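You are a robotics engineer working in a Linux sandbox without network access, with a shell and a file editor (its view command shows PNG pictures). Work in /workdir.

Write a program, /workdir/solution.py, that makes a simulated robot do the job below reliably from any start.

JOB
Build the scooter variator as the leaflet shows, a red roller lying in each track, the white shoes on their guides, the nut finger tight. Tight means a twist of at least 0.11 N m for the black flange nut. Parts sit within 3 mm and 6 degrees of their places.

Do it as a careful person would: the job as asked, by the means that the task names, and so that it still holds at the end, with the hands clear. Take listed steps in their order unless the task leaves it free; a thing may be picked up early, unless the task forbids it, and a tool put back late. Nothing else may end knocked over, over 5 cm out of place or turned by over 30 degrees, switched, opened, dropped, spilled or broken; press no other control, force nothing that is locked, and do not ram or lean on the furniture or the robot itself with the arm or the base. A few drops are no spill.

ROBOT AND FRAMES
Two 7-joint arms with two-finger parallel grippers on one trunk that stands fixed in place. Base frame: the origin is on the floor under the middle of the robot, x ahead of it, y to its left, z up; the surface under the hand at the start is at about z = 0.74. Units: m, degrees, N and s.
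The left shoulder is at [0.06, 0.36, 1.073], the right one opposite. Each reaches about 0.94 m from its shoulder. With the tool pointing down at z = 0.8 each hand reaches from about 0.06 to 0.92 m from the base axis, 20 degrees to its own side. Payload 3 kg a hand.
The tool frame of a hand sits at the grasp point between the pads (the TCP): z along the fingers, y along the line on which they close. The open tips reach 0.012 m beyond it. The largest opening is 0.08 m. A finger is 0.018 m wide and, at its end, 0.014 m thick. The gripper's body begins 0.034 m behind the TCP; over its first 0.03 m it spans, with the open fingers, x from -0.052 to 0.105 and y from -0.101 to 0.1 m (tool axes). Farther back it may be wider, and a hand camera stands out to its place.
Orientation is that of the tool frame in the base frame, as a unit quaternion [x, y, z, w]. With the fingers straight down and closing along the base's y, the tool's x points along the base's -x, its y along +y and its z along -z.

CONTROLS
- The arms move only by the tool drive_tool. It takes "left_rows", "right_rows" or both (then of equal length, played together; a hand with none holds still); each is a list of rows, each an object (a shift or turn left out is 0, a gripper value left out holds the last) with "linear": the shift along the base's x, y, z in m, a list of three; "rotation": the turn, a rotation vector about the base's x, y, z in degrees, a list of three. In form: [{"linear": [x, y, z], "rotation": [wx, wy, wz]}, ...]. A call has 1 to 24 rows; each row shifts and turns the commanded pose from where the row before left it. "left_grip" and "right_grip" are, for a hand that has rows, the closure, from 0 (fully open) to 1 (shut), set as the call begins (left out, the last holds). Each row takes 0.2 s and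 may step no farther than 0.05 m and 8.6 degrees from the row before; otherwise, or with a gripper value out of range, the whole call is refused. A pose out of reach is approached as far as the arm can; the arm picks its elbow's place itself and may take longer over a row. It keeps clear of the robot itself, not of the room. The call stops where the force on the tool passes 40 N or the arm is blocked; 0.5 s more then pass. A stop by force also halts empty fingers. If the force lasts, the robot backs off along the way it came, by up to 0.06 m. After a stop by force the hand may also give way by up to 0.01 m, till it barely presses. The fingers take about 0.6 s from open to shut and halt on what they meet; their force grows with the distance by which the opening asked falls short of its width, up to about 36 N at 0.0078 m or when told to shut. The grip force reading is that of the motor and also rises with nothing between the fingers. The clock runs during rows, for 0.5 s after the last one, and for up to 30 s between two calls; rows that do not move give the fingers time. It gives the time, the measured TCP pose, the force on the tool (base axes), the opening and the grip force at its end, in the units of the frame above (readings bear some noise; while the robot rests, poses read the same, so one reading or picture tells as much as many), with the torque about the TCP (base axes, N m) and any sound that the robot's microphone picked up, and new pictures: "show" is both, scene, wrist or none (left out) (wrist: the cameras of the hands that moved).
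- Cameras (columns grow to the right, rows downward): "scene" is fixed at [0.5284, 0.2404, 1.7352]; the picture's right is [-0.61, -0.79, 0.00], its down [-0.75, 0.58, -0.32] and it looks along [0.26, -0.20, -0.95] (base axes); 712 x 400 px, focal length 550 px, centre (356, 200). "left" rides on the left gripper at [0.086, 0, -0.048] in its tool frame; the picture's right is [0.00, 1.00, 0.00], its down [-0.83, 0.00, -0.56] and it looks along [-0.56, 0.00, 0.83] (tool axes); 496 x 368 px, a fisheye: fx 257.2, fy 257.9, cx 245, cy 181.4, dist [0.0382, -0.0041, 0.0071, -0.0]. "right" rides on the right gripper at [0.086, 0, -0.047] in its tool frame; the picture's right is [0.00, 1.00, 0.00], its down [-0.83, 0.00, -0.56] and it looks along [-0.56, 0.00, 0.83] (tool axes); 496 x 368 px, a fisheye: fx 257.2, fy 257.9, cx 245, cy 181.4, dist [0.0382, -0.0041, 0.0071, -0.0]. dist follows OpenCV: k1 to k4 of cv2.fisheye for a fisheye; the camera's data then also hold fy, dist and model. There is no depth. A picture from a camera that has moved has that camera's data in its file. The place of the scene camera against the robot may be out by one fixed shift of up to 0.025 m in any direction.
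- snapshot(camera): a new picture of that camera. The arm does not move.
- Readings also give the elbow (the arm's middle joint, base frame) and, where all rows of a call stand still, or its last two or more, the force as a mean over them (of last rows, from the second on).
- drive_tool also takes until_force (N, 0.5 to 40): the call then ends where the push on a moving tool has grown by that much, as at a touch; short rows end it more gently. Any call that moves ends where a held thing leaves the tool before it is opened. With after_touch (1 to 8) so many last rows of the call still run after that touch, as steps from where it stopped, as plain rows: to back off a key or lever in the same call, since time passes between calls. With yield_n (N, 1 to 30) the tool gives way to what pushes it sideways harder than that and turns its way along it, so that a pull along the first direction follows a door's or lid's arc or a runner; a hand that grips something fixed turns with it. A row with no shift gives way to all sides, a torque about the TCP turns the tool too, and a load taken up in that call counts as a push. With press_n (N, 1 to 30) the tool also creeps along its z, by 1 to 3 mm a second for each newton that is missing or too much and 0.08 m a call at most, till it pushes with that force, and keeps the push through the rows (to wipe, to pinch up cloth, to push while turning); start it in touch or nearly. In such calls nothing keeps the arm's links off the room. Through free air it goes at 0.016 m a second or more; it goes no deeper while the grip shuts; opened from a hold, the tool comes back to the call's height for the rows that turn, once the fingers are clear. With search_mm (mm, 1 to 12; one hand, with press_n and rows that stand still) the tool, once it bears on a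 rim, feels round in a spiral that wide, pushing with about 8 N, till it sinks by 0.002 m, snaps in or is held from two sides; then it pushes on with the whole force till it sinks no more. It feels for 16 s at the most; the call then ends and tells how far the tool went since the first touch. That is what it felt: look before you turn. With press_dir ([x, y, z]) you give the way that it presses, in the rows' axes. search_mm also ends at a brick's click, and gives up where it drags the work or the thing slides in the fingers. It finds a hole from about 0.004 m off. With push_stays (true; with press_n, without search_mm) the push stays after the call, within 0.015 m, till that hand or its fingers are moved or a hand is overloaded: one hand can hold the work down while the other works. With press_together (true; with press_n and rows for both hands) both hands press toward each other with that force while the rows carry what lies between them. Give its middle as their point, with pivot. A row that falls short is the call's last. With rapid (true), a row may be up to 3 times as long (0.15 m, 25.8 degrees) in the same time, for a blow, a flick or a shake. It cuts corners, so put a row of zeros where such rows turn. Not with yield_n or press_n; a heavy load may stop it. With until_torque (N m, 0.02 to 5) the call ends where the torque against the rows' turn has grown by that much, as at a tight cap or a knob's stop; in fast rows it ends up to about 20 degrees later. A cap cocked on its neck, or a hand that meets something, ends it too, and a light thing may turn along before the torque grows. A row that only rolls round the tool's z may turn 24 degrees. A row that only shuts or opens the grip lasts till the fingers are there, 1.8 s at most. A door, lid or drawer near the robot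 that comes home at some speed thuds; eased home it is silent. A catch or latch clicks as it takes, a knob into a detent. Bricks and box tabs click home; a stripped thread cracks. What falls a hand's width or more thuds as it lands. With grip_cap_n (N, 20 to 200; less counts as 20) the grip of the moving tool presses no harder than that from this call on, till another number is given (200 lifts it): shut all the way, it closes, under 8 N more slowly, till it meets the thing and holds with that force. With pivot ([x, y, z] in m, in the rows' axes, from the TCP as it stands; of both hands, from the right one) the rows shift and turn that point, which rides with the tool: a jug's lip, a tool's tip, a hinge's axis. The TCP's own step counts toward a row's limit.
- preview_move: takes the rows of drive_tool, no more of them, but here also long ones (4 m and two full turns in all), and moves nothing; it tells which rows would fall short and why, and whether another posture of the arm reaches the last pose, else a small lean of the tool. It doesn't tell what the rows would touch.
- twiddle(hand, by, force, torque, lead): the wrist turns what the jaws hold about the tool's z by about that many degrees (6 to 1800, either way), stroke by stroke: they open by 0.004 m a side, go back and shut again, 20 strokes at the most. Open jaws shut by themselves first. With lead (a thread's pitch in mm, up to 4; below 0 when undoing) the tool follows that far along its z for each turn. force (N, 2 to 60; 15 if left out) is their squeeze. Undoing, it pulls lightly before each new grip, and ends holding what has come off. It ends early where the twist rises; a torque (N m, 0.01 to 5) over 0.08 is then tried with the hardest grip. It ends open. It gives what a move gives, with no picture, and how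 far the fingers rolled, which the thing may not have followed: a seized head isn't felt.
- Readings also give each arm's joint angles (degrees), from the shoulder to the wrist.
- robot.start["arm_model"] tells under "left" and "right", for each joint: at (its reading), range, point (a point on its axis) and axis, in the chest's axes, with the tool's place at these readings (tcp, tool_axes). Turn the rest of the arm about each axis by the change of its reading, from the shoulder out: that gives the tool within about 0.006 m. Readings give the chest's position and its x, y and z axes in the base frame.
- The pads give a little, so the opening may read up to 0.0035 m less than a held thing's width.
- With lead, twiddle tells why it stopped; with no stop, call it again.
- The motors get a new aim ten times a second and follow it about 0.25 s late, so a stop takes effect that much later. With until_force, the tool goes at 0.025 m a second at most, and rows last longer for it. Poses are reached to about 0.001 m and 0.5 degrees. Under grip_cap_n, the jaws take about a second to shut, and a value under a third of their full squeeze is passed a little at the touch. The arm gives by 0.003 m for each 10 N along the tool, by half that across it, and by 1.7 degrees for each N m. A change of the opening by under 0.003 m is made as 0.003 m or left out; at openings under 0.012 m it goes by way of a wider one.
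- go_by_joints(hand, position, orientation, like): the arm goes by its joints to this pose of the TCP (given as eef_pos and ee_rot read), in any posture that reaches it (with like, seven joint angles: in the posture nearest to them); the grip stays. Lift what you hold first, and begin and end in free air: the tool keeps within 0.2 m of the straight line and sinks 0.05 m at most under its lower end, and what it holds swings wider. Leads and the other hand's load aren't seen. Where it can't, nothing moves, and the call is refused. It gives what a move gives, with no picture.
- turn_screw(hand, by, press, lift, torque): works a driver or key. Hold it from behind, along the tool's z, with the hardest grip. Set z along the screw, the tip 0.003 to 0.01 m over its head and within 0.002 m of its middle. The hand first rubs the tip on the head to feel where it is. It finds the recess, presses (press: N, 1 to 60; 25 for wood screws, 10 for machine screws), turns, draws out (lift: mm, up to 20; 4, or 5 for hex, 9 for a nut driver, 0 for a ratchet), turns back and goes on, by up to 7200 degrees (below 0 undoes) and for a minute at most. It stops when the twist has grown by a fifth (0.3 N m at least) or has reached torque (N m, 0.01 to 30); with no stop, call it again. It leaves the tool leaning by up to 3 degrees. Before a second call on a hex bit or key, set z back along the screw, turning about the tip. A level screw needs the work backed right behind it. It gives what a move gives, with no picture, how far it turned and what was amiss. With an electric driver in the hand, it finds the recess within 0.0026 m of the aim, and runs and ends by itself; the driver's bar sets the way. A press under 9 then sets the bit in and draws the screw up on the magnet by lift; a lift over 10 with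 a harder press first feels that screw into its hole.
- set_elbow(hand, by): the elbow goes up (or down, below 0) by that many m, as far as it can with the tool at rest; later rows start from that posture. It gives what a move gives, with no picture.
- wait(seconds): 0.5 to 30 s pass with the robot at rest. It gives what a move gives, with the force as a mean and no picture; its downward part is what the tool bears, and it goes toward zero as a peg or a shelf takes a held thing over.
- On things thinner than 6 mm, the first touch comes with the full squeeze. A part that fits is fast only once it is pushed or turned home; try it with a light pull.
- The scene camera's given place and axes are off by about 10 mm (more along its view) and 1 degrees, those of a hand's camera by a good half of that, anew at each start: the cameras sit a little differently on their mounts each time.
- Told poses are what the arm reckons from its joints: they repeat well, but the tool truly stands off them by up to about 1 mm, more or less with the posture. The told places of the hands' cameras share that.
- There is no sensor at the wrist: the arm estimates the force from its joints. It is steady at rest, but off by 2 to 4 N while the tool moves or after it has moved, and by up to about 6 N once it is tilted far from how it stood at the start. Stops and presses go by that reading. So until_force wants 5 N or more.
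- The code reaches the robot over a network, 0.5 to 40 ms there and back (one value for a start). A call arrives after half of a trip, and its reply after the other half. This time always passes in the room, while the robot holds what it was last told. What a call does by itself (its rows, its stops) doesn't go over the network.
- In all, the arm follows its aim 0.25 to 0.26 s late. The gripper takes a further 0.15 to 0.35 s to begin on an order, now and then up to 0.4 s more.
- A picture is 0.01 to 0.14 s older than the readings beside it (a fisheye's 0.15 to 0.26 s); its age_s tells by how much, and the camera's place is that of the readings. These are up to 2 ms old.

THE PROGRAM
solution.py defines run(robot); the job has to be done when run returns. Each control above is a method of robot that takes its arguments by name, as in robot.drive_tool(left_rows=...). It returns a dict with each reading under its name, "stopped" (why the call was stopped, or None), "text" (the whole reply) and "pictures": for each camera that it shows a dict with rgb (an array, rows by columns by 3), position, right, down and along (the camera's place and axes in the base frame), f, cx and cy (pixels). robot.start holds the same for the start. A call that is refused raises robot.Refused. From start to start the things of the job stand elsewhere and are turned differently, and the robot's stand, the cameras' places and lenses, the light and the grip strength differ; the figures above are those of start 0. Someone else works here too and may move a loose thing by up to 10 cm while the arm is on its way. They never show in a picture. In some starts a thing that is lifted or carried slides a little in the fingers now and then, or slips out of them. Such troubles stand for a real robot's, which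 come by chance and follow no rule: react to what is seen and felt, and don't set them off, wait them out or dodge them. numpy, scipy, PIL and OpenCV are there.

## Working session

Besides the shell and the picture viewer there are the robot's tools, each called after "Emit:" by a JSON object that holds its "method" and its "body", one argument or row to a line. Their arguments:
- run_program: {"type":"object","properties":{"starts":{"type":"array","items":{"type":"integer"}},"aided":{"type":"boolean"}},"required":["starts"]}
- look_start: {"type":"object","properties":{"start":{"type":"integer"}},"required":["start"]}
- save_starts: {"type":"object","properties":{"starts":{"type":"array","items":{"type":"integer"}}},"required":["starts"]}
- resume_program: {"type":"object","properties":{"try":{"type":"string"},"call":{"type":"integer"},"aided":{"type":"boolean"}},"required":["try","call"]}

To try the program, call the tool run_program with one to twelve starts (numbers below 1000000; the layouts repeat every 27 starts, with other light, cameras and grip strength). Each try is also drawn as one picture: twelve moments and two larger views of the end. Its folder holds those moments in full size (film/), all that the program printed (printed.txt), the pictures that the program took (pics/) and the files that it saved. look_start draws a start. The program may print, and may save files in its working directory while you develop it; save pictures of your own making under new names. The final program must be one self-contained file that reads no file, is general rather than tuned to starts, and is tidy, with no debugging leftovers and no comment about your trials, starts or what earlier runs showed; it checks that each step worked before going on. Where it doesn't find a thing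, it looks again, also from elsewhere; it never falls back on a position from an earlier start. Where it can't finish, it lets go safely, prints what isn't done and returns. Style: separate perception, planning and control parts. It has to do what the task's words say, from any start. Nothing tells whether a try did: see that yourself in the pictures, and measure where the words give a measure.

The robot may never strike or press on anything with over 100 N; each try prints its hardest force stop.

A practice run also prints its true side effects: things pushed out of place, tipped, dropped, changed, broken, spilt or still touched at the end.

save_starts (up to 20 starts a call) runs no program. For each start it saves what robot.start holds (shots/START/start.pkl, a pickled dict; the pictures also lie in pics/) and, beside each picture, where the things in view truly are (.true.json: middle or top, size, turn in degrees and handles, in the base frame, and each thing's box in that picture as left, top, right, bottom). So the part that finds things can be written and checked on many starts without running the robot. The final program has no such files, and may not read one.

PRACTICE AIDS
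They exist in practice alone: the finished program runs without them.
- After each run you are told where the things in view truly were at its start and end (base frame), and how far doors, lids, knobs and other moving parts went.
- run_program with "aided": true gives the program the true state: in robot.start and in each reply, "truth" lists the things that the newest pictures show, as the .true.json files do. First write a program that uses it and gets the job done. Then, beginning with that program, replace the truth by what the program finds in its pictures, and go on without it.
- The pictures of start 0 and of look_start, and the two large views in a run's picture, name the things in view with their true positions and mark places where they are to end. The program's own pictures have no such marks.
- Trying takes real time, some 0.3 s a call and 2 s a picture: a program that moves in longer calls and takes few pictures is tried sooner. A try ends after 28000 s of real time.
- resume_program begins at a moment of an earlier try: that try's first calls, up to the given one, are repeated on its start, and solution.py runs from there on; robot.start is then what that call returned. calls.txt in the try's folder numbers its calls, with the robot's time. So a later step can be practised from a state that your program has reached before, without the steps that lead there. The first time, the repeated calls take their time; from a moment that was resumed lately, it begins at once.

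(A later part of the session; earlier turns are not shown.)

```bash
cd /workdir; cat src/d_parts.py
```

```text
# ======================================================================================
# Perception: loose parts and the bench
# ======================================================================================

FAIR_MATCH, SURE_MATCH, CLEAR_MATCH = 0.42, 0.55, 0.62


def chroma(image):
    """Logarithms of red and of blue over green, which hardly change with the light."""
    logs = np.log(cv2.GaussianBlur(image, (0, 0), 0.8) + 8)
    return logs[..., [0, 2]] - logs[..., [1]]


def wood_chroma(shots, fixture):
    """The bench's colour as this camera shows it, taken from a ring round the fixture."""
    ring = apply(fixture, [radius * heading(yaw) for radius in (105, 115, 125) for yaw in range(0, 360, 4)])
    samples = []
    for shot in shots:
        columns, rows = np.rint(shot.pixels(ring[shot.sees(ring)])).astype(int).T
        samples.append(chroma(shot.image)[rows, columns])
    samples = np.vstack(samples)
    return np.median(samples[samples[:, 0] - samples[:, 1] > 0.25], 0)


@functools.lru_cache(maxsize=4)
def tints(shot):
    """Masks of the colour classes in a shot."""
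    red, blue = np.moveaxis(chroma(shot.image) - shot.wood, -1, 0)
    return {"red": red > 0.3, "gold": (red < -0.07) & (blue < 0.03), "grey": (blue > 0.16) & (red < 0.02) & (red > -0.5),
            "wood": (np.abs(red + 0.3 * blue) < 0.06) & (np.abs(blue) < 0.15)}


def silhouette(shot, points, grow=0):
    """Mask of the convex outline of these points."""
    mask = np.zeros(shot.rgb.shape[:2], np.uint8)
    hull = cv2.convexHull(np.rint(np.clip(shot.pixels(points), -2000, 2000)).astype(np.int32))
    cv2.fillConvexPoly(mask, hull, 1)
    if grow:
        cv2.polylines(mask, [hull], True, 1, 2 * grow)
    return mask > 0


@functools.lru_cache(maxsize=4)
def covered(shot):
    """Mask of the fingers and whatever else is known to stand in the way."""
    mask = np.zeros(shot.rgb.shape[:2], bool)
    for shape, frame in shot.blockers:
        for points in shape.solids():
            if shot.inside(shot.pixels(apply(frame, points)), -40).any():
                mask |= silhouette(shot, apply(frame, points), 2)
    return mask


class Part:
    """A part at rest: its pose, which of its kind's rests that is, and how well it was seen."""

    def __init__(self, kind, frame, rest=0, score=1.0):
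        self.kind, self.pose, self.rest, self.score = kind, frame, rest, score

    @property
    def middle(self):
        return apply(self.pose, self.kind.middle)

    @property
    def points(self):
        return apply(self.pose, self.kind.shape.points)


def colour_fits(shot, kind, frame):
    """Whether the picture has the part's colour where it would show."""
    masks, whole = tints(shot), silhouette(shot, apply(frame, kind.shape.points))
    inner = whole & ~covered(shot)
    if inner.sum() < max(20, 0.5 * whole.sum()):
        return False
    around = silhouette(shot, apply(frame, kind.shape.points), 12) & masks["wood"] & ~inner
    if around.any():
        light = shot.image / np.median(shot.image[around], 0)
        if kind is SHOE and np.percentile(light[inner][:, 2], 70) < 1.6:
            return False
        if kind is NUT and np.percentile(light[inner][:, 0], 15) > 0.6:
            return False
    if kind is PLATE:
        return np.mean(~masks["wood"][inner]) > 0.6
    return np.mean(masks[kind.tint][inner]) > (0.08 if kind is SLEEVE else 0.3)


def settle(shots, part):
    """The part refitted to the shots, as it lies: free to slide and turn on its level."""
    shots, shape = [shot.for_kind(part.kind) for shot in shots], part.kind.shape
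    freedom = [4, 4, 0.2, FIXED, FIXED, 6 if part.kind.rests[part.rest][1] else FIXED]
    frame = refine(shots, shape, part.pose, pose(part.middle), freedom)
    return Part(part.kind, frame, part.rest, np.mean([shot.match(shape, frame)[0] or 0.0 for shot in shots]))


def anchor(part):
    """The point of a part at which its colour shows. A standing sleeve mirrors the bench but for its top."""
    return part.middle + (21 * UP if part.kind is SLEEVE and part.rest == 0 else 0)


def guesses(shot, kind, rest, pixel, level):
    """Poses in which a part of this kind, lying this way, would show at the pixel."""
    frame, symmetry = kind.rests[rest]
    for yaw in np.arange(0, symmetry or 1, min(12, 200 / kind.radius)):
        turned = pose((0, 0, level), spin(yaw)) @ frame
        point = anchor(Part(kind, turned, rest))
        yield shifted(turned, shot.on_plane(pixel, point) - point)


def identify(shots, pixel, kinds, level):
    """The part that best explains the last shot round a pixel, and agrees with the others; or None.
    A part counts as tipped over only where that fits clearly better than its usual rest."""
    shot, best, bar = shots[-1], None, FAIR_MATCH
    scale = shot.focal[0] / np.linalg.norm(shot.on_plane(pixel, level * UP) - shot.camera[:3, 3])
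    for tipped in (False, True):
        for kind in kinds:
            span = int(scale * (20 if kind is PLATE or kind is SLEEVE and tipped else 11)) + 2
            rests = range(1, len(kind.rests)) if tipped else (0,)
            for rest, top in itertools.product(rests, (0, RACK_TOP) if kind is ROLLER else (0,)):
                tried = scan(shot.for_kind(kind), kind.shape, guesses(shot, kind, rest, pixel, level + top), span, kind.middle)
                for _, frame in (item for item in tried[:3] if item[0] > 0.25):
                    part = settle(shots, Part(kind, frame, rest))
                    if part.score > bar and colour_fits(shot, kind, part.pose):
                        best, bar = part, part.score
        bar = max(CLEAR_MATCH, bar + 0.1 / scale)
    return best


def in_hand(shot, kind, expected):
    """The pose of a held part in the tool frame, and how well it fits. One picture hardly tells
    depth, so the part is taken to sit as expected unless it is clearly seen to have slid."""
    shot = shot.for_kind(kind)
    axes, start = shot.hand @ pose((0, 0, 7)), shot.hand @ expected

    def score(frame, span=0):
        return shot.match(kind.shape, frame, span)[0] or 0.0

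    def slid(x, z, swivel):
        return axes @ pose((x, 0, z), turn((0, swivel, 0))) @ invert(axes) @ start

    best = refine([shot], kind.shape, start, axes, [0.8, 0.25, 0.1, 0.3, 0.5, 0.7])
    moved = np.linalg.norm(apply(best, kind.middle) - apply(start, kind.middle))
    if moved > 1.5 or score(best) < 0.55:
        swivels = (0,) if kind is ROLLER else range(-24, 25, 6)
        tried = [(score(slid(x, z, swivel), 1) - 0.012 * abs(x) - 0.002 * abs(swivel), x, z, swivel)
                 for x in (-4, -2, 0, 2, 4) for z in np.arange(-4, 10.1, 1.0) for swivel in swivels]
        fits = [refine([shot], kind.shape, slid(*slide), axes, [0.5, 0.25, 2, 0.4, 3, 0.7])
                for _, *slide in sorted(tried, reverse=True)[:3]]
        best = max(fits + [best], key=lambda frame: score(frame) + 0.03 * (frame is best and moved < 1.5))
    return invert(shot.hand) @ best, score(best)


def on_seat(shots, kind, frame):
    """The part that should be at this pose, refitted to the shots."""
    shots = [shot.for_kind(kind) for shot in shots]
    frame = refine(shots, kind.shape, frame, pose(apply(frame, kind.middle)), [0.6, 0.6, 0.6, 0.7, 0.7, 2])
    scores = [score for score, _ in (shot.match(kind.shape, frame) for shot in shots) if score is not None]
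    return Part(kind, frame, score=np.mean(scores) if scores else 0.0)


class Bench:
    """What is known of the bench: the fixture, the bare wood, the loose parts and the filled seats."""

    STEP, HALF, LEAN = 4.0, 560.0, 1.9

    def __init__(self, fixture, base):
        self.fixture, self.base, self.level = fixture, base, fixture[2, 3]
        self.shape = fixture_shape(bearing((invert(fixture) @ base)[:3, 0]))
        self.parts, self.seated = [], []
        ticks = np.arange(-self.HALF, self.HALF + self.STEP, self.STEP)
        self.cells = fixture[:3, 3] + np.stack([*np.meshgrid(ticks, ticks, indexing="ij"), np.zeros((len(ticks),) * 2)], -1)
        self.seen = np.zeros(self.cells.shape[:2], bool)
        self.wood = np.zeros(self.cells.shape[:2], bool)

    def cell(self, points):
        index = np.rint((np.asarray(points)[..., :2] - self.cells[0, 0, :2]) / self.STEP).astype(int)
        return tuple(np.moveaxis(np.clip(index, 0, len(self.cells) - 1), -1, 0))

    def distances(self, point):
        return np.linalg.norm(self.cells[..., :2] - point[:2], axis=-1)

    def of_kind(self, kind):
        return [part for part in self.parts if part.kind is kind]

    def top(self):
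        """The cells of the bench top: those within the outline of all the wood seen."""
        mask = np.zeros(self.wood.shape, np.uint8)
        if self.wood.any():
            cv2.fillConvexPoly(mask, cv2.convexHull(cv2.findNonZero(self.wood.astype(np.uint8))), 1)
        return mask > 0

    def under(self, part):
        """The cells that a part hides, or may hide in a slanting view."""
        return self.top() & (self.distances(part.middle) < part.kind.radius + 20)

    def take(self, part):
        """Notes that a part has been lifted off."""
        self.parts.remove(part)
        self.wood |= self.under(part)

    def add(self, part):
        """Notes a part, unless one that was seen better stands in its place."""
        rivals = [other for other in self.parts
                  if gap(other.middle, part.middle) < 0.6 * (other.kind.radius + part.kind.radius)]
        if all(part.score > other.score for other in rivals):
            self.parts = [other for other in self.parts if other not in rivals] + [part]

    def observe(self, shot):
        """Takes in a shot: maps the wood, forgets the parts that are gone and looks for new ones."""
        masks, hidden = tints(shot), covered(shot).copy()
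        self._map(shot, masks["wood"], hidden)
        for part in sorted(self.parts, key=lambda part: np.linalg.norm(part.middle - shot.camera[:3, 3])):
            outline = silhouette(shot, part.points)
            in_view = shot.inside(shot.pixels(part.points)).all() and (outline & hidden).sum() < 0.1 * outline.sum()
            if in_view and self._sharpness(shot, part.middle) > 0.6 and not colour_fits(shot, part.kind, part.pose):
                self.parts.remove(part)
            else:
                hidden |= silhouette(shot, part.points, 3)
        for tint in ("gold", "red", "grey"):
            self._search(shot, masks[tint] & ~hidden, [kind for kind in KINDS if kind.tint == tint])

    @staticmethod
    def _sharpness(shot, point):
        """Pixels to the mm at a point."""
        return shot.focal[0] / np.linalg.norm(point - shot.camera[:3, 3])

    def _map(self, shot, wood, hidden):
        pixels = shot.pixels(self.cells)
        rays = self.cells - shot.camera[:3, 3]
        fresh = shot.inside(pixels, 3) & (-rays[..., 2] > 0.4 * np.linalg.norm(rays, axis=-1))
        columns, rows = np.rint(pixels[fresh]).astype(int).T
        bare = np.zeros_like(fresh)
        bare[fresh] = (wood & ~hidden)[rows, columns]
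        fresh[fresh] = ~hidden[rows, columns]
        count, labels, stats, _ = cv2.connectedComponentsWithStats(
            cv2.morphologyEx(bare.astype(np.uint8), cv2.MORPH_OPEN, np.ones((3, 3))))
        self.wood |= (labels > 0) & (stats[labels, cv2.CC_STAT_AREA] > (90 / self.STEP) ** 2)
        self.seen |= fresh

    def _search(self, shot, left, kinds):
        top = self.top() & (self.distances(self.fixture[:3, 3]) < self.HALF - 40)
        while True:
            count, labels, stats, centres = cv2.connectedComponentsWithStats(left.astype(np.uint8))
            label = 1 + np.argmax(stats[1:, cv2.CC_STAT_AREA]) if count > 1 else 0
            if label == 0 or stats[label, cv2.CC_STAT_AREA] < 15:
                return
            place = shot.on_plane(centres[label], (self.level + 10) * UP)
            sharpness = self._sharpness(shot, place)
            area = stats[label, cv2.CC_STAT_AREA] / sharpness ** 2
            likely = [kind for kind in kinds if 0.3 < area / kind.radius ** 2 < 10]
            part = None
            if likely and sharpness > 0.6 and place[2] < shot.camera[2, 3] and top[self.cell(place)] and self._amid_wood(place):
                part = identify([shot], centres[label], likely, self.level)
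            taken = silhouette(shot, part.points, 3) if part else False
            left &= ~(taken if np.sum(taken & (labels == label)) >= 15 else labels == label)
            if part and top[self.cell(part.middle)]:
                self.add(part)

    def _amid_wood(self, place):
        ring = place + np.array([radius * heading(yaw) for radius in (30, 55) for yaw in range(0, 360, 20)])
        return self.wood[self.cell(ring)].sum() > 0.3 * self.seen[self.cell(ring)].sum()

    def _fixture_heights(self):
        radius = self.distances(self.fixture[:3, 3])
        to_guide = np.min([self.distances(apply(self.fixture, 44 * heading(yaw))) for yaw in GUIDES], 0)
        to_edge = np.abs(apply(invert(self.base), self.cells)[..., :2]).max(-1) - BASE_HALF
        deck = PLATE_TOP + 1 if any(seat.kind is PLATE for seat in self.seated) else RIM_TOP
        return np.select([radius < 16, to_guide < 15, radius < 55, to_edge < 3],
                         [SHAFT_TOP, GUIDE_TOP + 3, deck, BASE_TOP + 7], 0.0)

    def heights(self, without=None):
        """Per cell, the height above the bench that the hand has to clear. Whatever stands behind
        the bare wood is taken for a leaflet that leans back."""
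        known = self._fixture_heights()
        explained = known > 0
        for part in self.parts:
            points, distance = part.points, self.distances(part.middle)
            spread = np.linalg.norm(points[:, :2] - part.middle[:2], axis=1)
            explained |= distance < spread.max() + 20
            for within in (16, np.inf) if part is not without else ():
                ring = (spread < within) & (spread > (0 if within == 16 else 16))
                if ring.any():
                    known = np.maximum(known, (points[ring, 2].max() + 2 - self.level) * (distance < spread[ring].max() + 1))
        foreign = (self.seen & self.top() & ~self.wood & ~explained).astype(np.uint8)
        foreign = cv2.morphologyEx(foreign, cv2.MORPH_OPEN, np.ones((6, 6)))
        back = np.where(self.wood | explained, self.cells[..., 0], -np.inf).max(0)
        back = np.where(back > self.fixture[0, 3] + BASE_HALF, back, np.inf)
        back = sliding_window_view(np.pad(back, 2, "edge"), 5).min(-1)
        behind = self.cells[..., 0] - back
        return np.maximum(known, np.where(behind > 0, 12 + self.LEAN * behind, 35.0 * foreign))
```

```bash
cd /workdir; cat src/e_plan.py
```

```text
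# ======================================================================================
# Planning: reach, clearance, grasps and ways
# ======================================================================================

DOWN = np.diag([-1.0, 1.0, -1.0])
NEVER = np.inf
LEAST_TILT, MOST_TILT = -34, 52


def tool(position, yaw, tilt=0, toward=0):
    """A tool pose: fingers down, turned by yaw, then tilted so that they point toward a heading."""
    return pose(position, turn(-tilt * heading(toward + 90)) @ spin(yaw) @ DOWN)


def backed(frame, distance):
    """The tool pose drawn back along its fingers."""
    return frame @ pose((0, 0, -distance))


def lowest_tip(frame):
    return frame[..., 2, 3] + FINGER_TIP * frame[..., 2, 2] - 9 * abs(frame[..., 2, 0])


def lattice(xs, ys, zs):
    return np.array(list(itertools.product(xs, ys, zs)), float)


def body_points():
    """Points on the palm, the box behind it, the camera on its mast and the wrist's housing."""
    across, narrow = np.linspace(-105, 105, 17), (-20, -7, 7, 20)
    return np.vstack([lattice((-23, -8, 8, 23), across, [-34]), lattice((-30, 30), across, [-60]),
                      lattice((-34, 34), across, [-95]), lattice((-52, -40), narrow, [-44]), lattice([-54], narrow, (-65, -88))]
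                     + [lattice([x], narrow, [z]) for x, z in ((45, -76), (60, -68), (76, -57), (86, -52), (95, -47), (106, -62))]
                     + [62 * heading(yaw) + z * UP for yaw in range(0, 360, 30) for z in (-108, -160)])


BODY = body_points()


@functools.lru_cache(maxsize=None)
def hand_points(opening):
    """Points all over the side of the hand that can meet something, in the tool frame."""
    sections = (9, 0, 14.5, FINGER_TIP), (9, 0, 14.5, -4), (10, 14, 24, -6), (12, 24, 31, -16)
    return np.vstack([BODY] + [lattice(np.linspace(-x, x, 4), side * (opening / 2 + np.linspace(inner, outer, 3)), [z])
                               for (x, inner, outer, z), side in itertools.product(sections, (-1, 1))])


class Reach:
    """What one arm can reach, and the way its tool takes between two poses. Takes stacks of poses too."""

    WRIST, OFFSET, EASY, LIMIT = 207.0, 88.0, 696.0, 711.0

    def __init__(self, side, chest):
        self.side = side
        sign = 1 if side == "left" else -1
        self.shoulder = chest + (60, 360 * sign, 0)
        self.mid_roll = -45 * sign

    def wrist(self, frame):
        axis = frame[..., :3, 2]
        back = frame[..., :3, 3] - self.WRIST * axis
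        inward = np.cross(axis, np.cross(self.shoulder - back, axis))
        return back + self.OFFSET * inward / np.linalg.norm(inward, axis=-1, keepdims=True)

    def stretch(self, frame):
        return np.linalg.norm(self.wrist(frame) - self.shoulder, axis=-1)

    def roll(self, frame):
        """The tool's yaw, lean aside, from the middle of the wrist's range."""
        x, z = frame[..., :3, 0], frame[..., :3, 2]
        level = x[..., :2] + x[..., 2:] * z[..., :2] / (1.001 - z[..., 2:])
        return wrap(bearing(-level) - bearing(frame[..., :3, 3] - self.shoulder) - self.mid_roll)

    def yaw(self, frame):
        """The tool's yaw as the wrist would wind to it."""
        return bearing(frame[..., :3, 3] - self.shoulder) + self.mid_roll + self.roll(frame)

    def cost(self, frame):
        stretch, roll = self.stretch(frame), abs(self.roll(frame))
        cost = (np.maximum(0, stretch - self.EASY) / 6) ** 2 + (np.maximum(0, roll - 130) / 20) ** 2
        return np.where((stretch > self.LIMIT) | (roll > 154), NEVER, cost)

    def way(self, start, end, stride=35, swing=8):
        """Poses from start (left out) to end, a row apart."""
        lean_a, lean_b = (turn_vector(turn_onto(-UP, frame[:3, 2])) for frame in (start, end))
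        yaw_a, yaw_b, shift = self.yaw(start), self.yaw(end), end[:3, 3] - start[:3, 3]
        count = int(max(np.linalg.norm(shift) / stride, (abs(yaw_b - yaw_a) + np.linalg.norm(lean_b - lean_a)) / swing)) + 1
        return [pose(start[:3, 3] + shift * t, turn(lean_a + (lean_b - lean_a) * t) @ spin(yaw_a + (yaw_b - yaw_a) * t) @ DOWN)
                for t in np.arange(1, count) / count] + [end]


class Room:
    """The free space over the bench, leaving out the part that is being handled."""

    def __init__(self, bench, without=None):
        self.bench = bench
        self.tight = bench.level + bench.heights(without)
        self.loose, self.wide = (cv2.dilate(self.tight, np.ones((size, size))) for size in (5, 25))

    def headroom(self, frame, points, loose=False):
        points = apply(frame, points)
        return np.min(points[..., 2] - (self.loose if loose else self.tight)[self.bench.cell(points)], -1)

    def cost(self, reach, frames, points, so_far=0.0):
        """The cost so far plus that of each tool pose in a stack, for reach and clearance."""
        wrist = reach.wrist(frames)
        costs = np.where(wrist[:, 2] - 65 > self.wide[self.bench.cell(wrist)], so_far + reach.cost(frames), NEVER)
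        left = costs < NEVER
        costs[left] += np.where(self.headroom(frames[left], points) < 1.5, NEVER, 0)
        left = costs < NEVER
        costs[left] += 0.2 * np.clip(6 - self.headroom(frames[left], points, True), 0, 10)
        return costs

    def entry_cost(self, reach, frames, opening, so_far=0.0):
        """The same for open fingers that come up to each pose along their length."""
        costs = self.cost(reach, frames, hand_points(opening), so_far)
        for back in (12, 24, 60):
            left = costs < NEVER
            costs[left] = np.maximum(costs[left], self.cost(reach, backed(frames[left], back), hand_points(opening), so_far))
        return costs

    def route(self, reach, start, end, points):
        """Poses to pass from start to end, no higher over the bench than it takes to clear all."""
        way = np.array([start] + reach.way(start, end, 12, 5))
        levels = np.maximum(way[:, 2, 3] + 14 - self.headroom(way, points, True), min(start[2, 3], end[2, 3]))
        levels[[0, -1]] = np.maximum(levels[[0, -1]], (start[2, 3], end[2, 3]))
        apart = np.abs(np.subtract.outer(np.arange(len(way)), np.arange(len(way))))
        way[:, 2, 3] = (levels - 14 * np.maximum(apart - 3, 0)).max(1)
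        return [*way[:-1:3], way[-1], end]


class Grasp:
    """A way to hold a part: the fingers close along a direction, on either side of a point.

    tips is the height of the finger tips over that point, offset the distance by which the point
    sits toward the camera, and tilt the turn that lifts the camera. cant lifts one finger and skew
    turns both about the vertical; the part gives way to these two as the fingers shut."""

    def __init__(self, part, closing, width, point, tips, tilt=0, offset=0, cant=0, skew=0):
        self.kind, self.part_pose, self.width = part.kind, part.pose, width
        self.tilt, self.offset, self.cant, self.skew = tilt, offset, cant, skew
        self.opening = width + 12 + round(abs(skew) / 4)
        self.awkwardness = abs(tilt) / 12 + abs(cant) / 4 + abs(skew) / 6 + 15 * abs(closing[2])
        across = np.cross(UP, closing) / np.hypot(*closing[:2])
        square = pose(rotation=np.c_[across, closing, np.cross(across, closing)] @ turn((0, tilt, 0)))
        square[:3, 3] = point - apply(square, (offset, 0, 5))
        square[2, 3] += point[2] + tips - lowest_tip(square)
        self.held = invert(square) @ part.pose
        self.pose = pose(point, spin(skew) @ turn(cant * across)) @ pose(-point) @ square

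    def is_square(self):
        """Whether nothing wider than meant comes between the fingers."""
        x, y, z = apply(self.held, self.kind.shape.points).T
        return not np.any((abs(x) < 9) & (z < FINGER_TIP) & (abs(y) > self.width / 2 + 1))

    def aim_at(self, part):
        """Follows the part to where it has been found to lie."""
        off = invert(part.pose) @ self.part_pose
        part_pose = part.pose @ self.kind.equal(bearing(off[:3, 0]), off[2, 2] < 0)
        self.pose, self.part_pose = part_pose @ invert(self.part_pose) @ self.pose, part_pose


def fitting_grasps(part):
    """The ways to hold a part, lying the usual way, that leave its lower portion free to go in."""
    directions, width, _ = part.kind.pinches[0]
    tips = {SLEEVE: 9, ROLLER: -2.5, PLATE: 2.5, SHOE: 0.5, NUT: -2}[part.kind]
    if part.kind is ROLLER:
        styles = [(0, offset, cant) for offset in (-4.5, 4.5) for cant in (0, 3, -3, 6, -6, 9, -9)]
    else:
        styles = [(tilt,) for tilt in ((0,) if part.kind is NUT else (0, 6, -6, 12, -12, 18, -18))]
    return [Grasp(part, part.pose[:3, :3] @ direction, width, part.middle, tips, *style)
            for direction in directions for style in styles]


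def moving_grasps(part, styles):
    """The ways to hold a part, however it lies, in these styles: (tilt, offset, cant, skew)."""
    found, bottom = [], part.points[:, 2].min()
    for directions, width, height in part.kind.pinches:
        point = apply(part.pose, height * UP)
        for closing in np.array(directions) @ part.pose[:3, :3].T:
            tips = max(-7, bottom + 2.8 + (width / 2 + 21) * abs(closing[2]) - point[2])
            if abs(closing[2]) < 0.55 and tips < -2:
                found += [Grasp(part, closing, width, point, tips, *style) for style in styles
                          if len(directions) <= 6 or not any(style[2:])]
    return [grasp for grasp in found if grasp.is_square()]


CARRYING = [(tilt, 0, 0, skew) for tilt in (0, 10, -10, 20, -20, 28, 36, 44) for skew in (0, 10, -10, 20, -20)]
TURNING = [(MOST_TILT, offset) for offset in (0, 4, 8)]


def releases(kind, held):
    """(cost, rest, tool pose) for each way to let go of a held part so that it comes to lie at the origin."""
    for rest, (frame, _) in enumerate(kind.rests):
        up, back = frame[2, :3], -held[2, :3]
        like = held @ kind.equal(bearing(back) - bearing(up), up[2] * back[2] < -1e-3)
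        up = like[:3, :3] @ up
        tilt = np.clip(bearing((-up[2], up[0])), LEAST_TILT, MOST_TILT)
        cant = np.clip(np.degrees(up[1]), -4, 4)
        hand_up = turn((0, -tilt, 0)) @ turn((cant, 0, 0)) @ -UP
        lean = angle_between(up, hand_up)
        if lean < (kind.basin if rest == 0 else min(kind.basin, 12)):
            hand = pose(rotation=frame[:3, :3] @ like[:3, :3].T @ turn_onto(hand_up, up))
            hand[:3, 3] = apply(frame, kind.middle) - apply(hand @ like, kind.middle)
            hand[2, 3] -= apply(hand @ like, kind.shape.points)[:, 2].min()
            drop = max(0, 2 - apply(hand, hand_points(30))[:, 2].min())
            if drop < kind.basin / 3:
                yield (4 * lean + 6 * drop) / kind.basin, rest, shifted(hand, drop * UP)


class Seat:
    """A part's place in the variator, in the pulley's frame.

    narrows are the heights over the seat at which the part has to be lined up with something, floor
    the lowest level to which the finger tips may go. The part is lowered toward the height depth,
    and is in if it comes within slack of that. equals are the turns of the part, in its own frame,
    that leave it just as well seated."""

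    TRACK_FINGERS = 23.0

    def __init__(self, kind, yaw=0):
        self.kind, self.yaw = kind, yaw
        position, rotation, self.narrows, self.floor, self.depth, self.slack = {
            SLEEVE: ((0, 0, 33), (0, 0, 0), (SHAFT_TOP - 12,), 47.0, -2.5, 6.0),
            ROLLER: ((26.0, 0, 38.0), (90, 0, 0), (20.0,), 46.3, 0.0, 1.3),
            PLATE: ((0, 0, 54), (0, 0, 0), (SHAFT_TOP - 54, GUIDE_TOP - 55), 0.0, -2.5, 5.5),
            SHOE: ((40.1, 0, 50.3), (0, 0, 0), (GUIDE_TOP - 50.3,), 0.0, -3.5, 6.0),
            NUT: ((0, 0, 69), (0, 0, 0), (SHAFT_TOP - 69,), 0.0, 6.0, 4.5)}[kind]
        self.pose = pose(rotation=spin(yaw)) @ pose(position, turn(rotation))
        self.entry = self.narrows[0]
        self.equals = np.array([kind.equal(angle, flipped) for flipped in (False, True)[:1 + (kind is ROLLER)]
                                for angle in range(0, 360, kind.period or (3 if kind is ROLLER else 15))])

    def holds(self, frame):
        """Whether a part at this pose sits right."""
        off = invert(self.pose) @ frame
        twist = abs(wrap(bearing(off[:3, 0]), self.kind.period)) if self.kind in (PLATE, SHOE) else 0
        return (np.linalg.norm(apply(off, self.kind.middle) - self.kind.middle) < 2.2
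                and max(angle_between(off[:3, 2], UP), twist) < 5)

    def tool_pose(self, fixture, equal, held, height=0):
        """The tool pose that holds the part at a height over the seat, as far as the fingers may go down.
        Over a track, the fingers keep between the shaft and the guides."""
        frame = pose(height * UP) @ self.pose @ equal @ invert(held)
        frame[..., 2, 3] += np.maximum(0, self.floor - lowest_tip(frame))
        if self.kind is ROLLER:
            radius = (frame[..., :3, 3] + 9 * frame[..., :3, 2]) @ heading(self.yaw)
            frame = shifted(frame, np.multiply.outer(self.TRACK_FINGERS - radius, heading(self.yaw)))
        return fixture @ frame

    def cost(self, fixture, frames, held):
        """How ill each tool pose in a stack suits this seat."""
        local = invert(fixture @ pose(rotation=spin(self.yaw))) @ frames
        tilt, inward = np.degrees(np.arccos(np.clip(-local[:, 2, 2], -1, 1))), local[:, 0, 0] < 0
        if self.kind is ROLLER:
            radius = (local @ held)[:, 0, 3]
            return np.where((tilt < 10) & (radius > 25.7) & (radius < 33), tilt / 5 + 0.5 * inward, NEVER)
        if self.kind is SHOE:
            return 3.0 * inward
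        askew = (tilt > 2) | (np.hypot(local[:, 0, 3], local[:, 1, 3]) > 2)
        return np.where(askew & (self.kind is NUT), NEVER, 0.5 * (1 + frames[:, 0, 0]))


class Planner:
    """Chooses viewpoints, grasps, and places to set a part down within the fitting hand's reach."""

    def __init__(self, bench, fitter, helper):
        self.bench, self.fitter, self.helper = bench, fitter, helper

    def viewpoint(self, reach, here, mount, target, distance):
        """(cost, tool pose) from which the camera looks steeply down on a target."""
        yaws, tilts = np.array(list(itertools.product(range(0, 360, 20), (34, 22, 10)))).T
        frames = np.array([pose(rotation=spin(yaw) @ DOWN @ turn((0, tilt, 0))) for yaw, tilt in zip(yaws, tilts)])
        frames[:, :3, 3] = target - apply(frames @ mount, [(0, 0, distance)])[:, 0]
        frames[:, 2, 3] += np.maximum(0, 16 - Room(self.bench).headroom(frames, hand_points(80), True))
        costs = (reach.cost(frames) + (34 - tilts) / 8 + abs(reach.yaw(frames) - reach.yaw(here)) / 200
                 + np.linalg.norm(frames[:, :3, 3] - here[:3, 3], axis=1) / 400)
        return costs.min(), frames[costs.argmin()]

    @staticmethod
    def picks(reach, room, grasps):
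        """(cost, grasp) for those of the grasps that this arm can make, best first."""
        found = []
        for opening in {grasp.opening for grasp in grasps}:
            alike = [grasp for grasp in grasps if grasp.opening == opening]
            costs = room.entry_cost(reach, np.array([grasp.pose for grasp in alike]), opening)
            found += [(cost + grasp.awkwardness, grasp) for cost, grasp in zip(costs, alike) if cost < NEVER]
        return sorted(found, key=lambda item: item[0])

    def seating(self, room, seat, held):
        """(cost, equal): the best of the seat's equal turns for a part held this way."""
        frames = seat.tool_pose(self.bench.fixture, seat.equals, held)
        costs = room.cost(self.fitter, frames, BODY, seat.cost(self.bench.fixture, frames, held))
        return costs.min(), seat.equals[costs.argmin()]

    def fitting(self, part, seat):
        """(cost, grasp) with which the fitting hand can take the part straight to its seat."""
        room, best = Room(self.bench, part), (NEVER, None)
        for cost, grasp in self.picks(self.fitter, room, fitting_grasps(part) if part.rest == 0 else []):
            if cost < best[0]:
                cost += self.seating(room, seat, grasp.held)[0]
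            if cost < best[0]:
                best = cost, grasp
        return best

    def spots(self, room, part):
        """A stack of poses on free places within the fitting hand's reach, and their costs."""
        bench = self.bench
        bare = (bench.wood | bench.under(part)) & (room.tight < bench.level + 1)
        margin = cv2.distanceTransform(bare.astype(np.uint8), cv2.DIST_L2, 5) * bench.STEP - part.kind.radius
        found = [(gap(place, part.middle) / 80 + max(0, 45 - free) / 20, pose(place, spin(yaw)))
                 for place, free in zip(bench.cells[::4, ::4].reshape(-1, 3), margin[::4, ::4].ravel())
                 if free > 14 and self.fitter.stretch(tool(place + 15 * UP, 0)) < Reach.EASY for yaw in range(0, 360, 30)]
        return np.reshape([spot for _, spot in found], (-1, 4, 4)), np.array([cost for cost, _ in found])

    def prospects(self, room, seat, rest, spots):
        """For each spot, the cost of the next step with a part that lies there this way:
        fitting it, or else turning it over."""
        kind = seat.kind
        part = Part(kind, kind.rests[rest][0], rest)
        if rest == 0:
            steps = [(grasp.awkwardness + self.seating(room, seat, grasp.held)[0], self.fitter, grasp)
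                     for grasp in fitting_grasps(part)]
        else:
            steps = [(grasp.awkwardness + cost, reach, grasp) for grasp in moving_grasps(part, TURNING)
                     for cost, after, _ in releases(kind, grasp.held) if kind.quarter_turns(after) < kind.quarter_turns(rest)
                     for reach in (self.fitter, self.helper)]
        costs = [room.entry_cost(reach, spots @ grasp.pose, grasp.opening + 4, cost)
                 for cost, reach, grasp in sorted(steps, key=lambda step: round(step[0], 2))[:10]]
        return np.min(costs + [np.full(len(spots), NEVER)], 0)

    def landing(self, room, part, seat, holds):
        """(reach, grasp, tool pose, part): the best of these holds (cost, reach, grasp, held), where
        to let go with it, and how the part will then lie; or None."""
        kind, best, prospects = part.kind, (NEVER, None), {}
        spots, spot_costs = self.spots(room, part)
        ways = [(cost + extra + 20 * kind.quarter_turns(rest), reach, grasp, held, rest, frame)
                for cost, reach, grasp, held in holds for extra, rest, frame in releases(kind, held)]
        for cost, reach, grasp, held, rest, frame in sorted(ways, key=lambda way: way[0]):
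            if cost + 1.5 > best[0] or len(spots) == 0:
                break
            if rest not in prospects:
                prospects[rest] = spot_costs + self.prospects(room, seat, rest, spots)
            frames = spots @ frame
            costs = cost + prospects[rest] + abs(reach.yaw(frames) - reach.yaw(part.pose @ invert(held))) / 120
            costs = room.cost(reach, frames, hand_points(grasp.opening), np.where(costs < best[0], costs, NEVER))
            if costs.min() < best[0]:
                k = costs.argmin()
                best = costs[k], (reach, grasp, frames[k], Part(kind, spots[k] @ kind.rests[rest][0], rest))
        return best[1]

    def ferrying(self, part, seat):
        """The landing for a part that can't be fitted as it lies."""
        room, holds = Room(self.bench, part), {}
        grasps = moving_grasps(part, CARRYING + (TURNING if part.rest != 0 else []))
        for reach in (self.helper, self.fitter):
            for cost, grasp in self.picks(reach, room, grasps):
                outcome = tuple(rest for _, rest, _ in releases(part.kind, grasp.held)) if grasp.tilt == MOST_TILT else ()
                holds.setdefault((reach.side, grasp.tilt, grasp.offset, grasp.width, outcome), (cost, reach, grasp, grasp.held))
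        return self.landing(room, part, seat, holds.values())
```

```bash
cd /workdir; cat src/f_control.py src/g_task.py
```

```text
# ======================================================================================
# Control: one hand
# ======================================================================================


class Setback(Exception):
    """A step didn't work this time."""


class Hand:
    """Moves one arm, works its fingers and takes its camera's pictures.

    While it holds a part, grasp is the way it took it and held the part's pose in the tool frame."""

    SPAN = 80.0
    STILL = {"linear": [0, 0, 0]}

    def __init__(self, robot, side):
        self.robot, self.side, self.reply = robot, side, robot.start
        self.reach = Reach(side, 1000 * np.array(robot.start["chest position"]))
        self.told_mount = invert(self.pose) @ Picture(robot.start["pictures"][side]).told
        self.mount = self.wood = None
        self.grasp = self.held = self.held_width = None

    def _read(self, name):
        return np.array(self.reply[f"{self.side}_{name}"], float)

    @property
    def pose(self):
        return pose(1000 * self._read("eef_pos"), Rotation.from_quat(self._read("ee_rot")).as_matrix())

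    @property
    def opening(self):
        return 1000 * float(self._read("gripper_width"))

    @property
    def points(self):
        """Points on the hand and on what it holds, in the tool frame."""
        own = hand_points(round(self.opening))
        return np.vstack([own, apply(self.held, self.grasp.kind.shape.points)]) if self.grasp else own

    def drive(self, rows, opening=None, **options):
        """One call of the drive; returns why it stopped short, if it did."""
        if opening is not None:
            options[f"{self.side}_grip"] = float(np.clip(1 - opening / self.SPAN, 0, 1))
        self.reply = self.robot.drive_tool(**{f"{self.side}_rows": rows}, **options)
        stopped = self.reply["stopped"] or ""
        if self.grasp and (self.opening < self.held_width - 3 or "left the tool" in stopped):
            name, self.grasp = self.grasp.kind.name, None
            raise Setback(f"the {name} slipped out of the fingers")
        return stopped

    def rows(self, frames, stride):
        rows, here = [], self.pose
        for frame in frames:
            if np.linalg.norm(frame - here) > 1e-6:
                for there in self.reach.way(here, frame, stride):
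                    rows.append({"linear": ((there[:3, 3] - here[:3, 3]) / 1000).tolist(),
                                 "rotation": turn_vector(there[:3, :3] @ here[:3, :3].T).tolist()})
                    here = there
        return rows + [self.STILL]

    def move(self, *frames, opening=None):
        """Goes through free air by way of these poses; gently, with a part in hand."""
        rows = self.rows(frames, 20 if self.grasp else 40)
        for first in range(0, len(rows), 24):
            if self.drive(rows[first:first + 24], opening):
                raise Setback(f"the {self.side} hand was stopped on its way")
        if np.linalg.norm(self.pose[:3, 3] - frames[-1][:3, 3]) > 8:
            raise Setback(f"the {self.side} hand fell short of its aim")

    def rise(self, height):
        self.move(shifted(self.pose, height * UP))

    def hold_at(self, frame, within=0.6):
        """Goes to a pose nearby and trims what the arm is off by."""
        for _ in range(2):
            if np.linalg.norm(self.pose[:3, 3] - frame[:3, 3]) < within and np.linalg.norm(
                    turn_vector(self.pose[:3, :3] @ frame[:3, :3].T)) < 0.6:
                break
            self.move(frame)

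    def feel(self, frame, force=8, stride=5):
        """Goes slowly to a pose; returns whether it got there without a touch."""
        stride = max(stride, np.linalg.norm(frame[:3, 3] - self.pose[:3, 3]) / 20)
        rows = self.rows([frame], stride)
        return not any(self.drive(rows[first:first + 24], until_force=force) for first in range(0, len(rows), 24))

    def search(self, width, force=10):
        """Presses the held part down, feeling round for the way in."""
        self.drive([self.STILL] * 2, press_n=force, search_mm=width, press_dir=[0, 0, -1])

    def set_opening(self, opening):
        self.grasp = None
        self.drive([self.STILL] * 3, opening)

    def grip(self, grasp, held):
        """Shuts the fingers on a part; the opening tells whether they have it."""
        self.drive([self.STILL] * 4, 0)
        if not grasp.width - 2.5 < self.opening < grasp.width + 0.7:
            raise Setback(f"the fingers missed the {grasp.kind.name}")
        self.grasp, self.held, self.held_width = grasp, held, self.opening

    def look(self):
        self.drive([self.STILL], show="wrist")
        data = self.reply["pictures"][self.side]
        return Shot(data, Picture(data).told @ invert(self.told_mount), self.opening, self.mount, self.wood)

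    def twiddle(self, by, torque, lead):
        """Turns what is between the fingers and lets it go; returns whether it came to turn that hard."""
        self.grasp = None
        self.reply = self.robot.twiddle(hand=self.side, by=by, force=20, torque=torque, lead=lead)
        return any(word in (self.reply["stopped"] or "") for word in ("torque asked", "too hard"))

# ======================================================================================
# The job
# ======================================================================================

BENCH_LEVEL = 740.0
THREAD_PITCH, NUT_TORQUE = 1.25, 0.3
STEPS = ([Seat(SLEEVE)], [Seat(ROLLER, yaw) for yaw in TRACKS], [Seat(PLATE)],
         [Seat(SHOE, yaw) for yaw in GUIDES], [Seat(NUT)])


class Job:
    """Builds the variator step by step, checking each step before the next."""

    ATTEMPTS = 12

    def __init__(self, robot):
        self.robot = robot
        self.fitter, self.helper = Hand(robot, "left"), Hand(robot, "right")
        self.busy = self.fitter
        self.bench = self.planner = None

    # ---- getting about ----

    def park(self, hand):
        shoulder = hand.reach.shoulder
        goal = tool(shoulder + (440, np.sign(shoulder[1]) * 60, -70), 0)
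        if np.linalg.norm(hand.pose - goal) > 5:
            hand.move(shifted(hand.pose, max(0, BENCH_LEVEL + 170 - hand.pose[2, 3]) * UP), goal)

    def make_way_for(self, hand):
        self.park(self.helper if hand is self.fitter else self.fitter)
        self.busy = hand

    def travel(self, hand, goal, opening=None):
        self.make_way_for(hand)
        hand.move(*Room(self.bench).route(hand.reach, hand.pose, goal, hand.points), opening=opening)

    # ---- looking ----

    def look(self, hand):
        shot = hand.look()
        shot.blockers.append((self.bench.shape, self.bench.fixture))
        shot.blockers += [(seat.kind.shape, self.bench.fixture @ seat.pose) for seat in self.bench.seated]
        if hand.grasp:
            shot.blockers.append((hand.grasp.kind.shape, shot.hand @ hand.held))
        return shot

    def look_down_on(self, target, distance):
        """A shot from above, by whichever hand gets there more easily."""
        views = [(*self.planner.viewpoint(hand.reach, hand.pose, hand.mount, target, distance), hand)
                 for hand in (self.fitter, self.helper)]
        cost, frame, hand = min(views, key=lambda view: view[0])
        if cost == NEVER:
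            return None
        self.travel(hand, frame, Hand.SPAN)
        return self.look(hand)

    def fixture_in(self, shot):
        """The fixture's pose as this shot shows it, which takes in the arm's own error there."""
        fixture = self.bench.fixture
        return refine([shot], self.bench.shape, fixture, fixture @ pose((0, 0, 50)), [1, 1, 0.7, 0.15, 0.15, 0.3])

    def trued(self, shot):
        """The shot with its pose corrected, so that it shows the fixture where that is known to be."""
        shot.hand = self.bench.fixture @ invert(self.fixture_in(shot)) @ shot.hand
        return shot

    def top_view(self):
        return self.trued(self.look_down_on(apply(self.bench.fixture, RIM_TOP * UP), 160))

    def rough_fixture(self):
        for name in ("left", "right", "scene"):
            picture = Picture(self.robot.start["pictures"][name])
            found = find_base(picture, picture.told, np.array([650, 0, BENCH_LEVEL]), 450)
            if found is not None:
                return found
        raise Setback("the fixture is not to be seen")

    def calibrate(self, hand, fixture, views):
        self.make_way_for(hand)
        shots = []
        for offset, yaw, tilt, toward, opening in views:
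            hand.move(tool(fixture[:3, 3] + offset, yaw, tilt, toward), opening=opening)
            shots.append(hand.look())
        hand.mount, base, pulley, score = calibrate(shots, fixture)
        if score < 0.5:
            raise Setback("the pulley can't be made out")
        hand.wood = wood_chroma(shots, base)
        return base, pulley

    def learn_scene(self):
        rough = self.rough_fixture()
        rough, _ = self.calibrate(self.helper, rough, [
            ((-35, -20, 140), 10, 13, 30, 80), ((-35, -20, 140), 100, 15, 30, 20),
            ((-25, -10, 130), 160, 17, 30, 48), ((-15, -5, 120), 210, 30, 30, 80)])
        base, pulley = self.calibrate(self.fitter, rough, [
            ((-10, 2, 120), 80, 0, 0, 80), ((-10, 2, 120), -10, 0, 0, 48), ((-10, 2, 120), -100, 0, 0, 80),
            ((-10, 2, 120), -190, 0, 0, 20), ((-20, 8, 120), -200, 30, -20, 80)])
        self.bench = Bench(pose(pulley[:3, 3], spin(bearing(pulley[:3, 0]))), base)
        self.planner = Planner(self.bench, self.fitter.reach, self.helper.reach)
        self.survey()

    def survey(self):
        centre = self.bench.fixture[:3, 3]
        for hand, offset, tilt, toward in ((self.fitter, (-45, 260, 170), 30, 0), (self.fitter, (-165, 140, 170), 20, 0),
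                                           (self.helper, (-65, -140, 150), 30, 20), (self.helper, (-35, -310, 150), 30, 0),
                                           (self.helper, (-125, -260, 210), 25, 0)):
            self.make_way_for(hand)
            high = shifted(hand.pose, max(0, centre[2] + 150 - hand.pose[2, 3]) * UP)
            hand.move(high, tool(centre + offset, 180 + toward, tilt, toward), opening=Hand.SPAN)
            self.bench.observe(self.look(hand))

    def look_for(self, kind):
        """Goes over the bench, nearest places first, until a part of this kind is known."""
        centre = self.bench.fixture[:3, 3]
        places = [centre + (x, y, 0) for x in (-140, 90) for y in (-440, -280, -120, 0, 120, 280)]
        for distance in (260, 190):
            for place in sorted(places, key=lambda place: gap(place, self.busy.pose[:3, 3])):
                if self.bench.of_kind(kind):
                    return
                shot = self.look_down_on(place, distance)
                if shot is not None:
                    self.bench.observe(shot)
        if not self.bench.of_kind(kind):
            raise Setback(f"no {kind.name} is to be seen")

    # ---- taking up and setting down ----

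    def locate(self, hand, part, grasp):
        """Comes up to a part and measures it from two distances."""
        self.travel(hand, backed(grasp.pose, 105), grasp.opening)
        far = self.look(hand)
        hand.move(backed(grasp.pose, 42))
        near = self.look(hand)
        alike = [kind for kind in KINDS if kind.tint == part.kind.tint]
        seen = identify([far, near], near.pixels(anchor(part)), alike, self.bench.level)
        self.bench.parts.remove(part)
        if seen is not None:
            self.bench.add(seen)
        self.bench.observe(near)
        if seen not in self.bench.parts or (seen.kind, seen.rest) != (part.kind, part.rest) or gap(seen.middle, part.middle) > 12:
            raise Setback(f"the {part.kind.name} is not as it was")
        return seen

    def pick(self, hand, part, grasp):
        part = self.locate(hand, part, grasp)
        grasp.aim_at(part)
        if not self.planner.picks(hand.reach, Room(self.bench, part), [grasp]):
            raise Setback(f"the {part.kind.name} has to be taken another way")
        hand.move(backed(grasp.pose, 24))
        if not hand.feel(grasp.pose):
            raise Setback(f"the fingers met something at the {part.kind.name}")
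        hand.hold_at(grasp.pose, 1.0)
        held = grasp.held.copy()
        held[[0, 2], 3] = (invert(hand.pose) @ grasp.pose @ held)[[0, 2], 3]
        hand.grip(grasp, held)
        self.bench.take(part)
        hand.rise(18)

    def put_down(self, hand, frame, part):
        self.travel(hand, shifted(frame, 16 * UP))
        spare = apply(frame, hand_points(round(hand.opening)))[:, 2].min() - self.bench.level
        hand.feel(shifted(frame, -min(4, spare - 1) * UP), 6, 2.5)
        hand.set_opening(hand.opening + 12)
        self.bench.add(part)
        hand.move(backed(hand.pose, 30))

    def fetch(self, seat):
        """Gets a part for this seat into the fitting hand, by way of a nearer place if need be."""
        for _ in range(5):
            self.look_for(seat.kind)
            options = sorted(((*self.planner.fitting(part, seat), part) for part in self.bench.of_kind(seat.kind)),
                             key=lambda option: (option[2].score < SURE_MATCH, option[0], option[2].rest, -option[2].score))
            if options[0][1] is not None:
                return self.pick(self.fitter, options[0][2], options[0][1])
            for _, _, part in options:
                plan = self.planner.ferrying(part, seat)
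                if plan is not None:
                    break
            else:
                self.bench.parts.remove(part)
                raise Setback(f"the {seat.kind.name} is out of reach")
            reach, grasp, *landing = plan
            hand = self.fitter if reach is self.fitter.reach else self.helper
            self.pick(hand, part, grasp)
            self.put_down(hand, *landing)
        raise Setback(f"the {seat.kind.name} didn't come within reach")

    # ---- fitting ----

    def sight(self):
        """Measures how the part sits in the fingers now; returns the fixture's pose as seen with it."""
        hand = self.fitter
        shot = self.look(hand)
        held, score = (None, 0) if hand.grasp.kind is ROLLER else in_hand(shot, hand.grasp.kind, hand.held)
        if score > FAIR_MATCH:
            hand.held = held
        elif score > 0:
            raise Setback(f"the {hand.grasp.kind.name} has shifted in the fingers")
        return self.fixture_in(shot)

    def approach(self, seat):
        """Brings the held part over its seat; returns the seat's turn that it is aimed at, and the fixture."""
        hand, fixture = self.fitter, self.bench.fixture
        for looked in (False, True, True, True):
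            cost, equal = self.planner.seating(Room(self.bench), seat, hand.held)
            if cost == NEVER:
                break
            frame = seat.tool_pose(fixture, equal, hand.held, seat.entry + 20)
            if looked and np.linalg.norm(turn_vector(frame @ invert(hand.pose))) < 16:
                return equal, fixture
            self.travel(hand, frame)
            fixture = self.sight()
        raise Setback(f"the {seat.kind.name} sits badly in the fingers")

    def press_down(self, frame, slack):
        """Lowers the held part to a tool pose, feeling for the way where it catches; returns whether it got there."""
        hand = self.fitter
        for searching in (False, True, False, True, False):
            if searching:
                hand.search(2)
                frame = pose((*hand.pose[:2, 3], frame[2, 3]), frame[:3, :3])
            else:
                hand.feel(frame, 7)
            if hand.pose[2, 3] < frame[2, 3] + slack:
                return True
        return False

    def lower(self, seat, equal, fixture):
        """Lowers the held part into its seat, with a look before each narrow; returns whether it got there."""
        hand = self.fitter
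        for height in seat.narrows:
            if not self.press_down(seat.tool_pose(fixture, equal, hand.held, height + 6), 2):
                return False
            fixture = self.sight()
            hand.hold_at(seat.tool_pose(fixture, equal, hand.held, height + 3))
        return self.press_down(seat.tool_pose(fixture, equal, hand.held, seat.depth), seat.slack)

    def screw_down(self):
        """Runs the nut down its thread until it has twice come to turn hard."""
        tight = 0
        for _ in range(7):
            tight = tight + 1 if self.fitter.twiddle(1800, NUT_TORQUE, THREAD_PITCH) else 0
            if tight == 2:
                return
        raise Setback("the nut doesn't come tight")

    def check(self, seat, shots):
        """The part on a seat as the shots show it, and whether it sits right."""
        frame = self.bench.fixture @ seat.pose
        part = on_seat(shots, seat.kind, frame)
        return part, part.score > FAIR_MATCH and seat.holds(invert(self.bench.fixture) @ part.pose)

    def insert(self, seat):
        hand = self.fitter
        for _ in range(3):
            equal, fixture = self.approach(seat)
            if self.lower(seat, equal, fixture):
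                break
            hand.feel(shifted(hand.pose, (seat.entry + 20) * UP), 20)
        else:
            raise Setback(f"the {seat.kind.name} doesn't go in")
        width = hand.held_width
        if seat.kind is NUT:
            self.screw_down()
        hand.set_opening(width + 6)
        hand.rise(45)
        hand.set_opening(50)
        self.bench.seated.append(seat)
        shots = [self.trued(self.look(hand))]
        part, good = self.check(seat, shots)
        if not good or part.score < SURE_MATCH:
            part, good = self.check(seat, shots + [self.top_view()])
        if not good:
            self.bench.seated.remove(seat)
            raise Setback(f"the {seat.kind.name} doesn't sit right")

    # ---- the whole ----

    def let_go(self, seat):
        """Sets down what the busy hand holds, and draws it back."""
        hand = self.busy
        if hand.grasp:
            hand.rise(max(0, self.bench.level + 110 - hand.pose[2, 3]))
            part = Part(hand.grasp.kind, hand.pose @ hand.held)
            plan = self.planner.landing(Room(self.bench), part, seat, [(0, hand.reach, hand.grasp, hand.held)])
            if plan is None:
                raise Setback(f"there is no room to set the {part.kind.name} down")
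            return self.put_down(hand, *plan[2:])
        hand.set_opening(max(hand.opening + 6, 24))
        hand.move(backed(hand.pose, 30))

    def recover(self, seat):
        place = self.busy.pose[:3, 3] * (1, 1, 0) + self.bench.level * UP
        self.let_go(seat)
        shot = self.look_down_on(place, 230)
        if shot is not None:
            self.bench.observe(shot)

    def fit(self, seat):
        for attempt in range(self.ATTEMPTS):
            try:
                if attempt:
                    self.recover(seat)
                self.fetch(seat)
                return self.insert(seat)
            except Setback as setback:
                print(f"Setback: {setback}.")
        raise Setback(f"the {seat.kind.name} could not be fitted")

    def run(self):
        if self.bench is None:
            self.learn_scene()
        for seats in STEPS:
            for seat in seats:
                if seat not in self.bench.seated:
                    self.fit(seat)
            shot = self.top_view()
            for seat in seats:
                self.check(seat, [shot])
        self.park(self.fitter)
        self.park(self.helper)


def run(robot):
    Job(robot).run()
```

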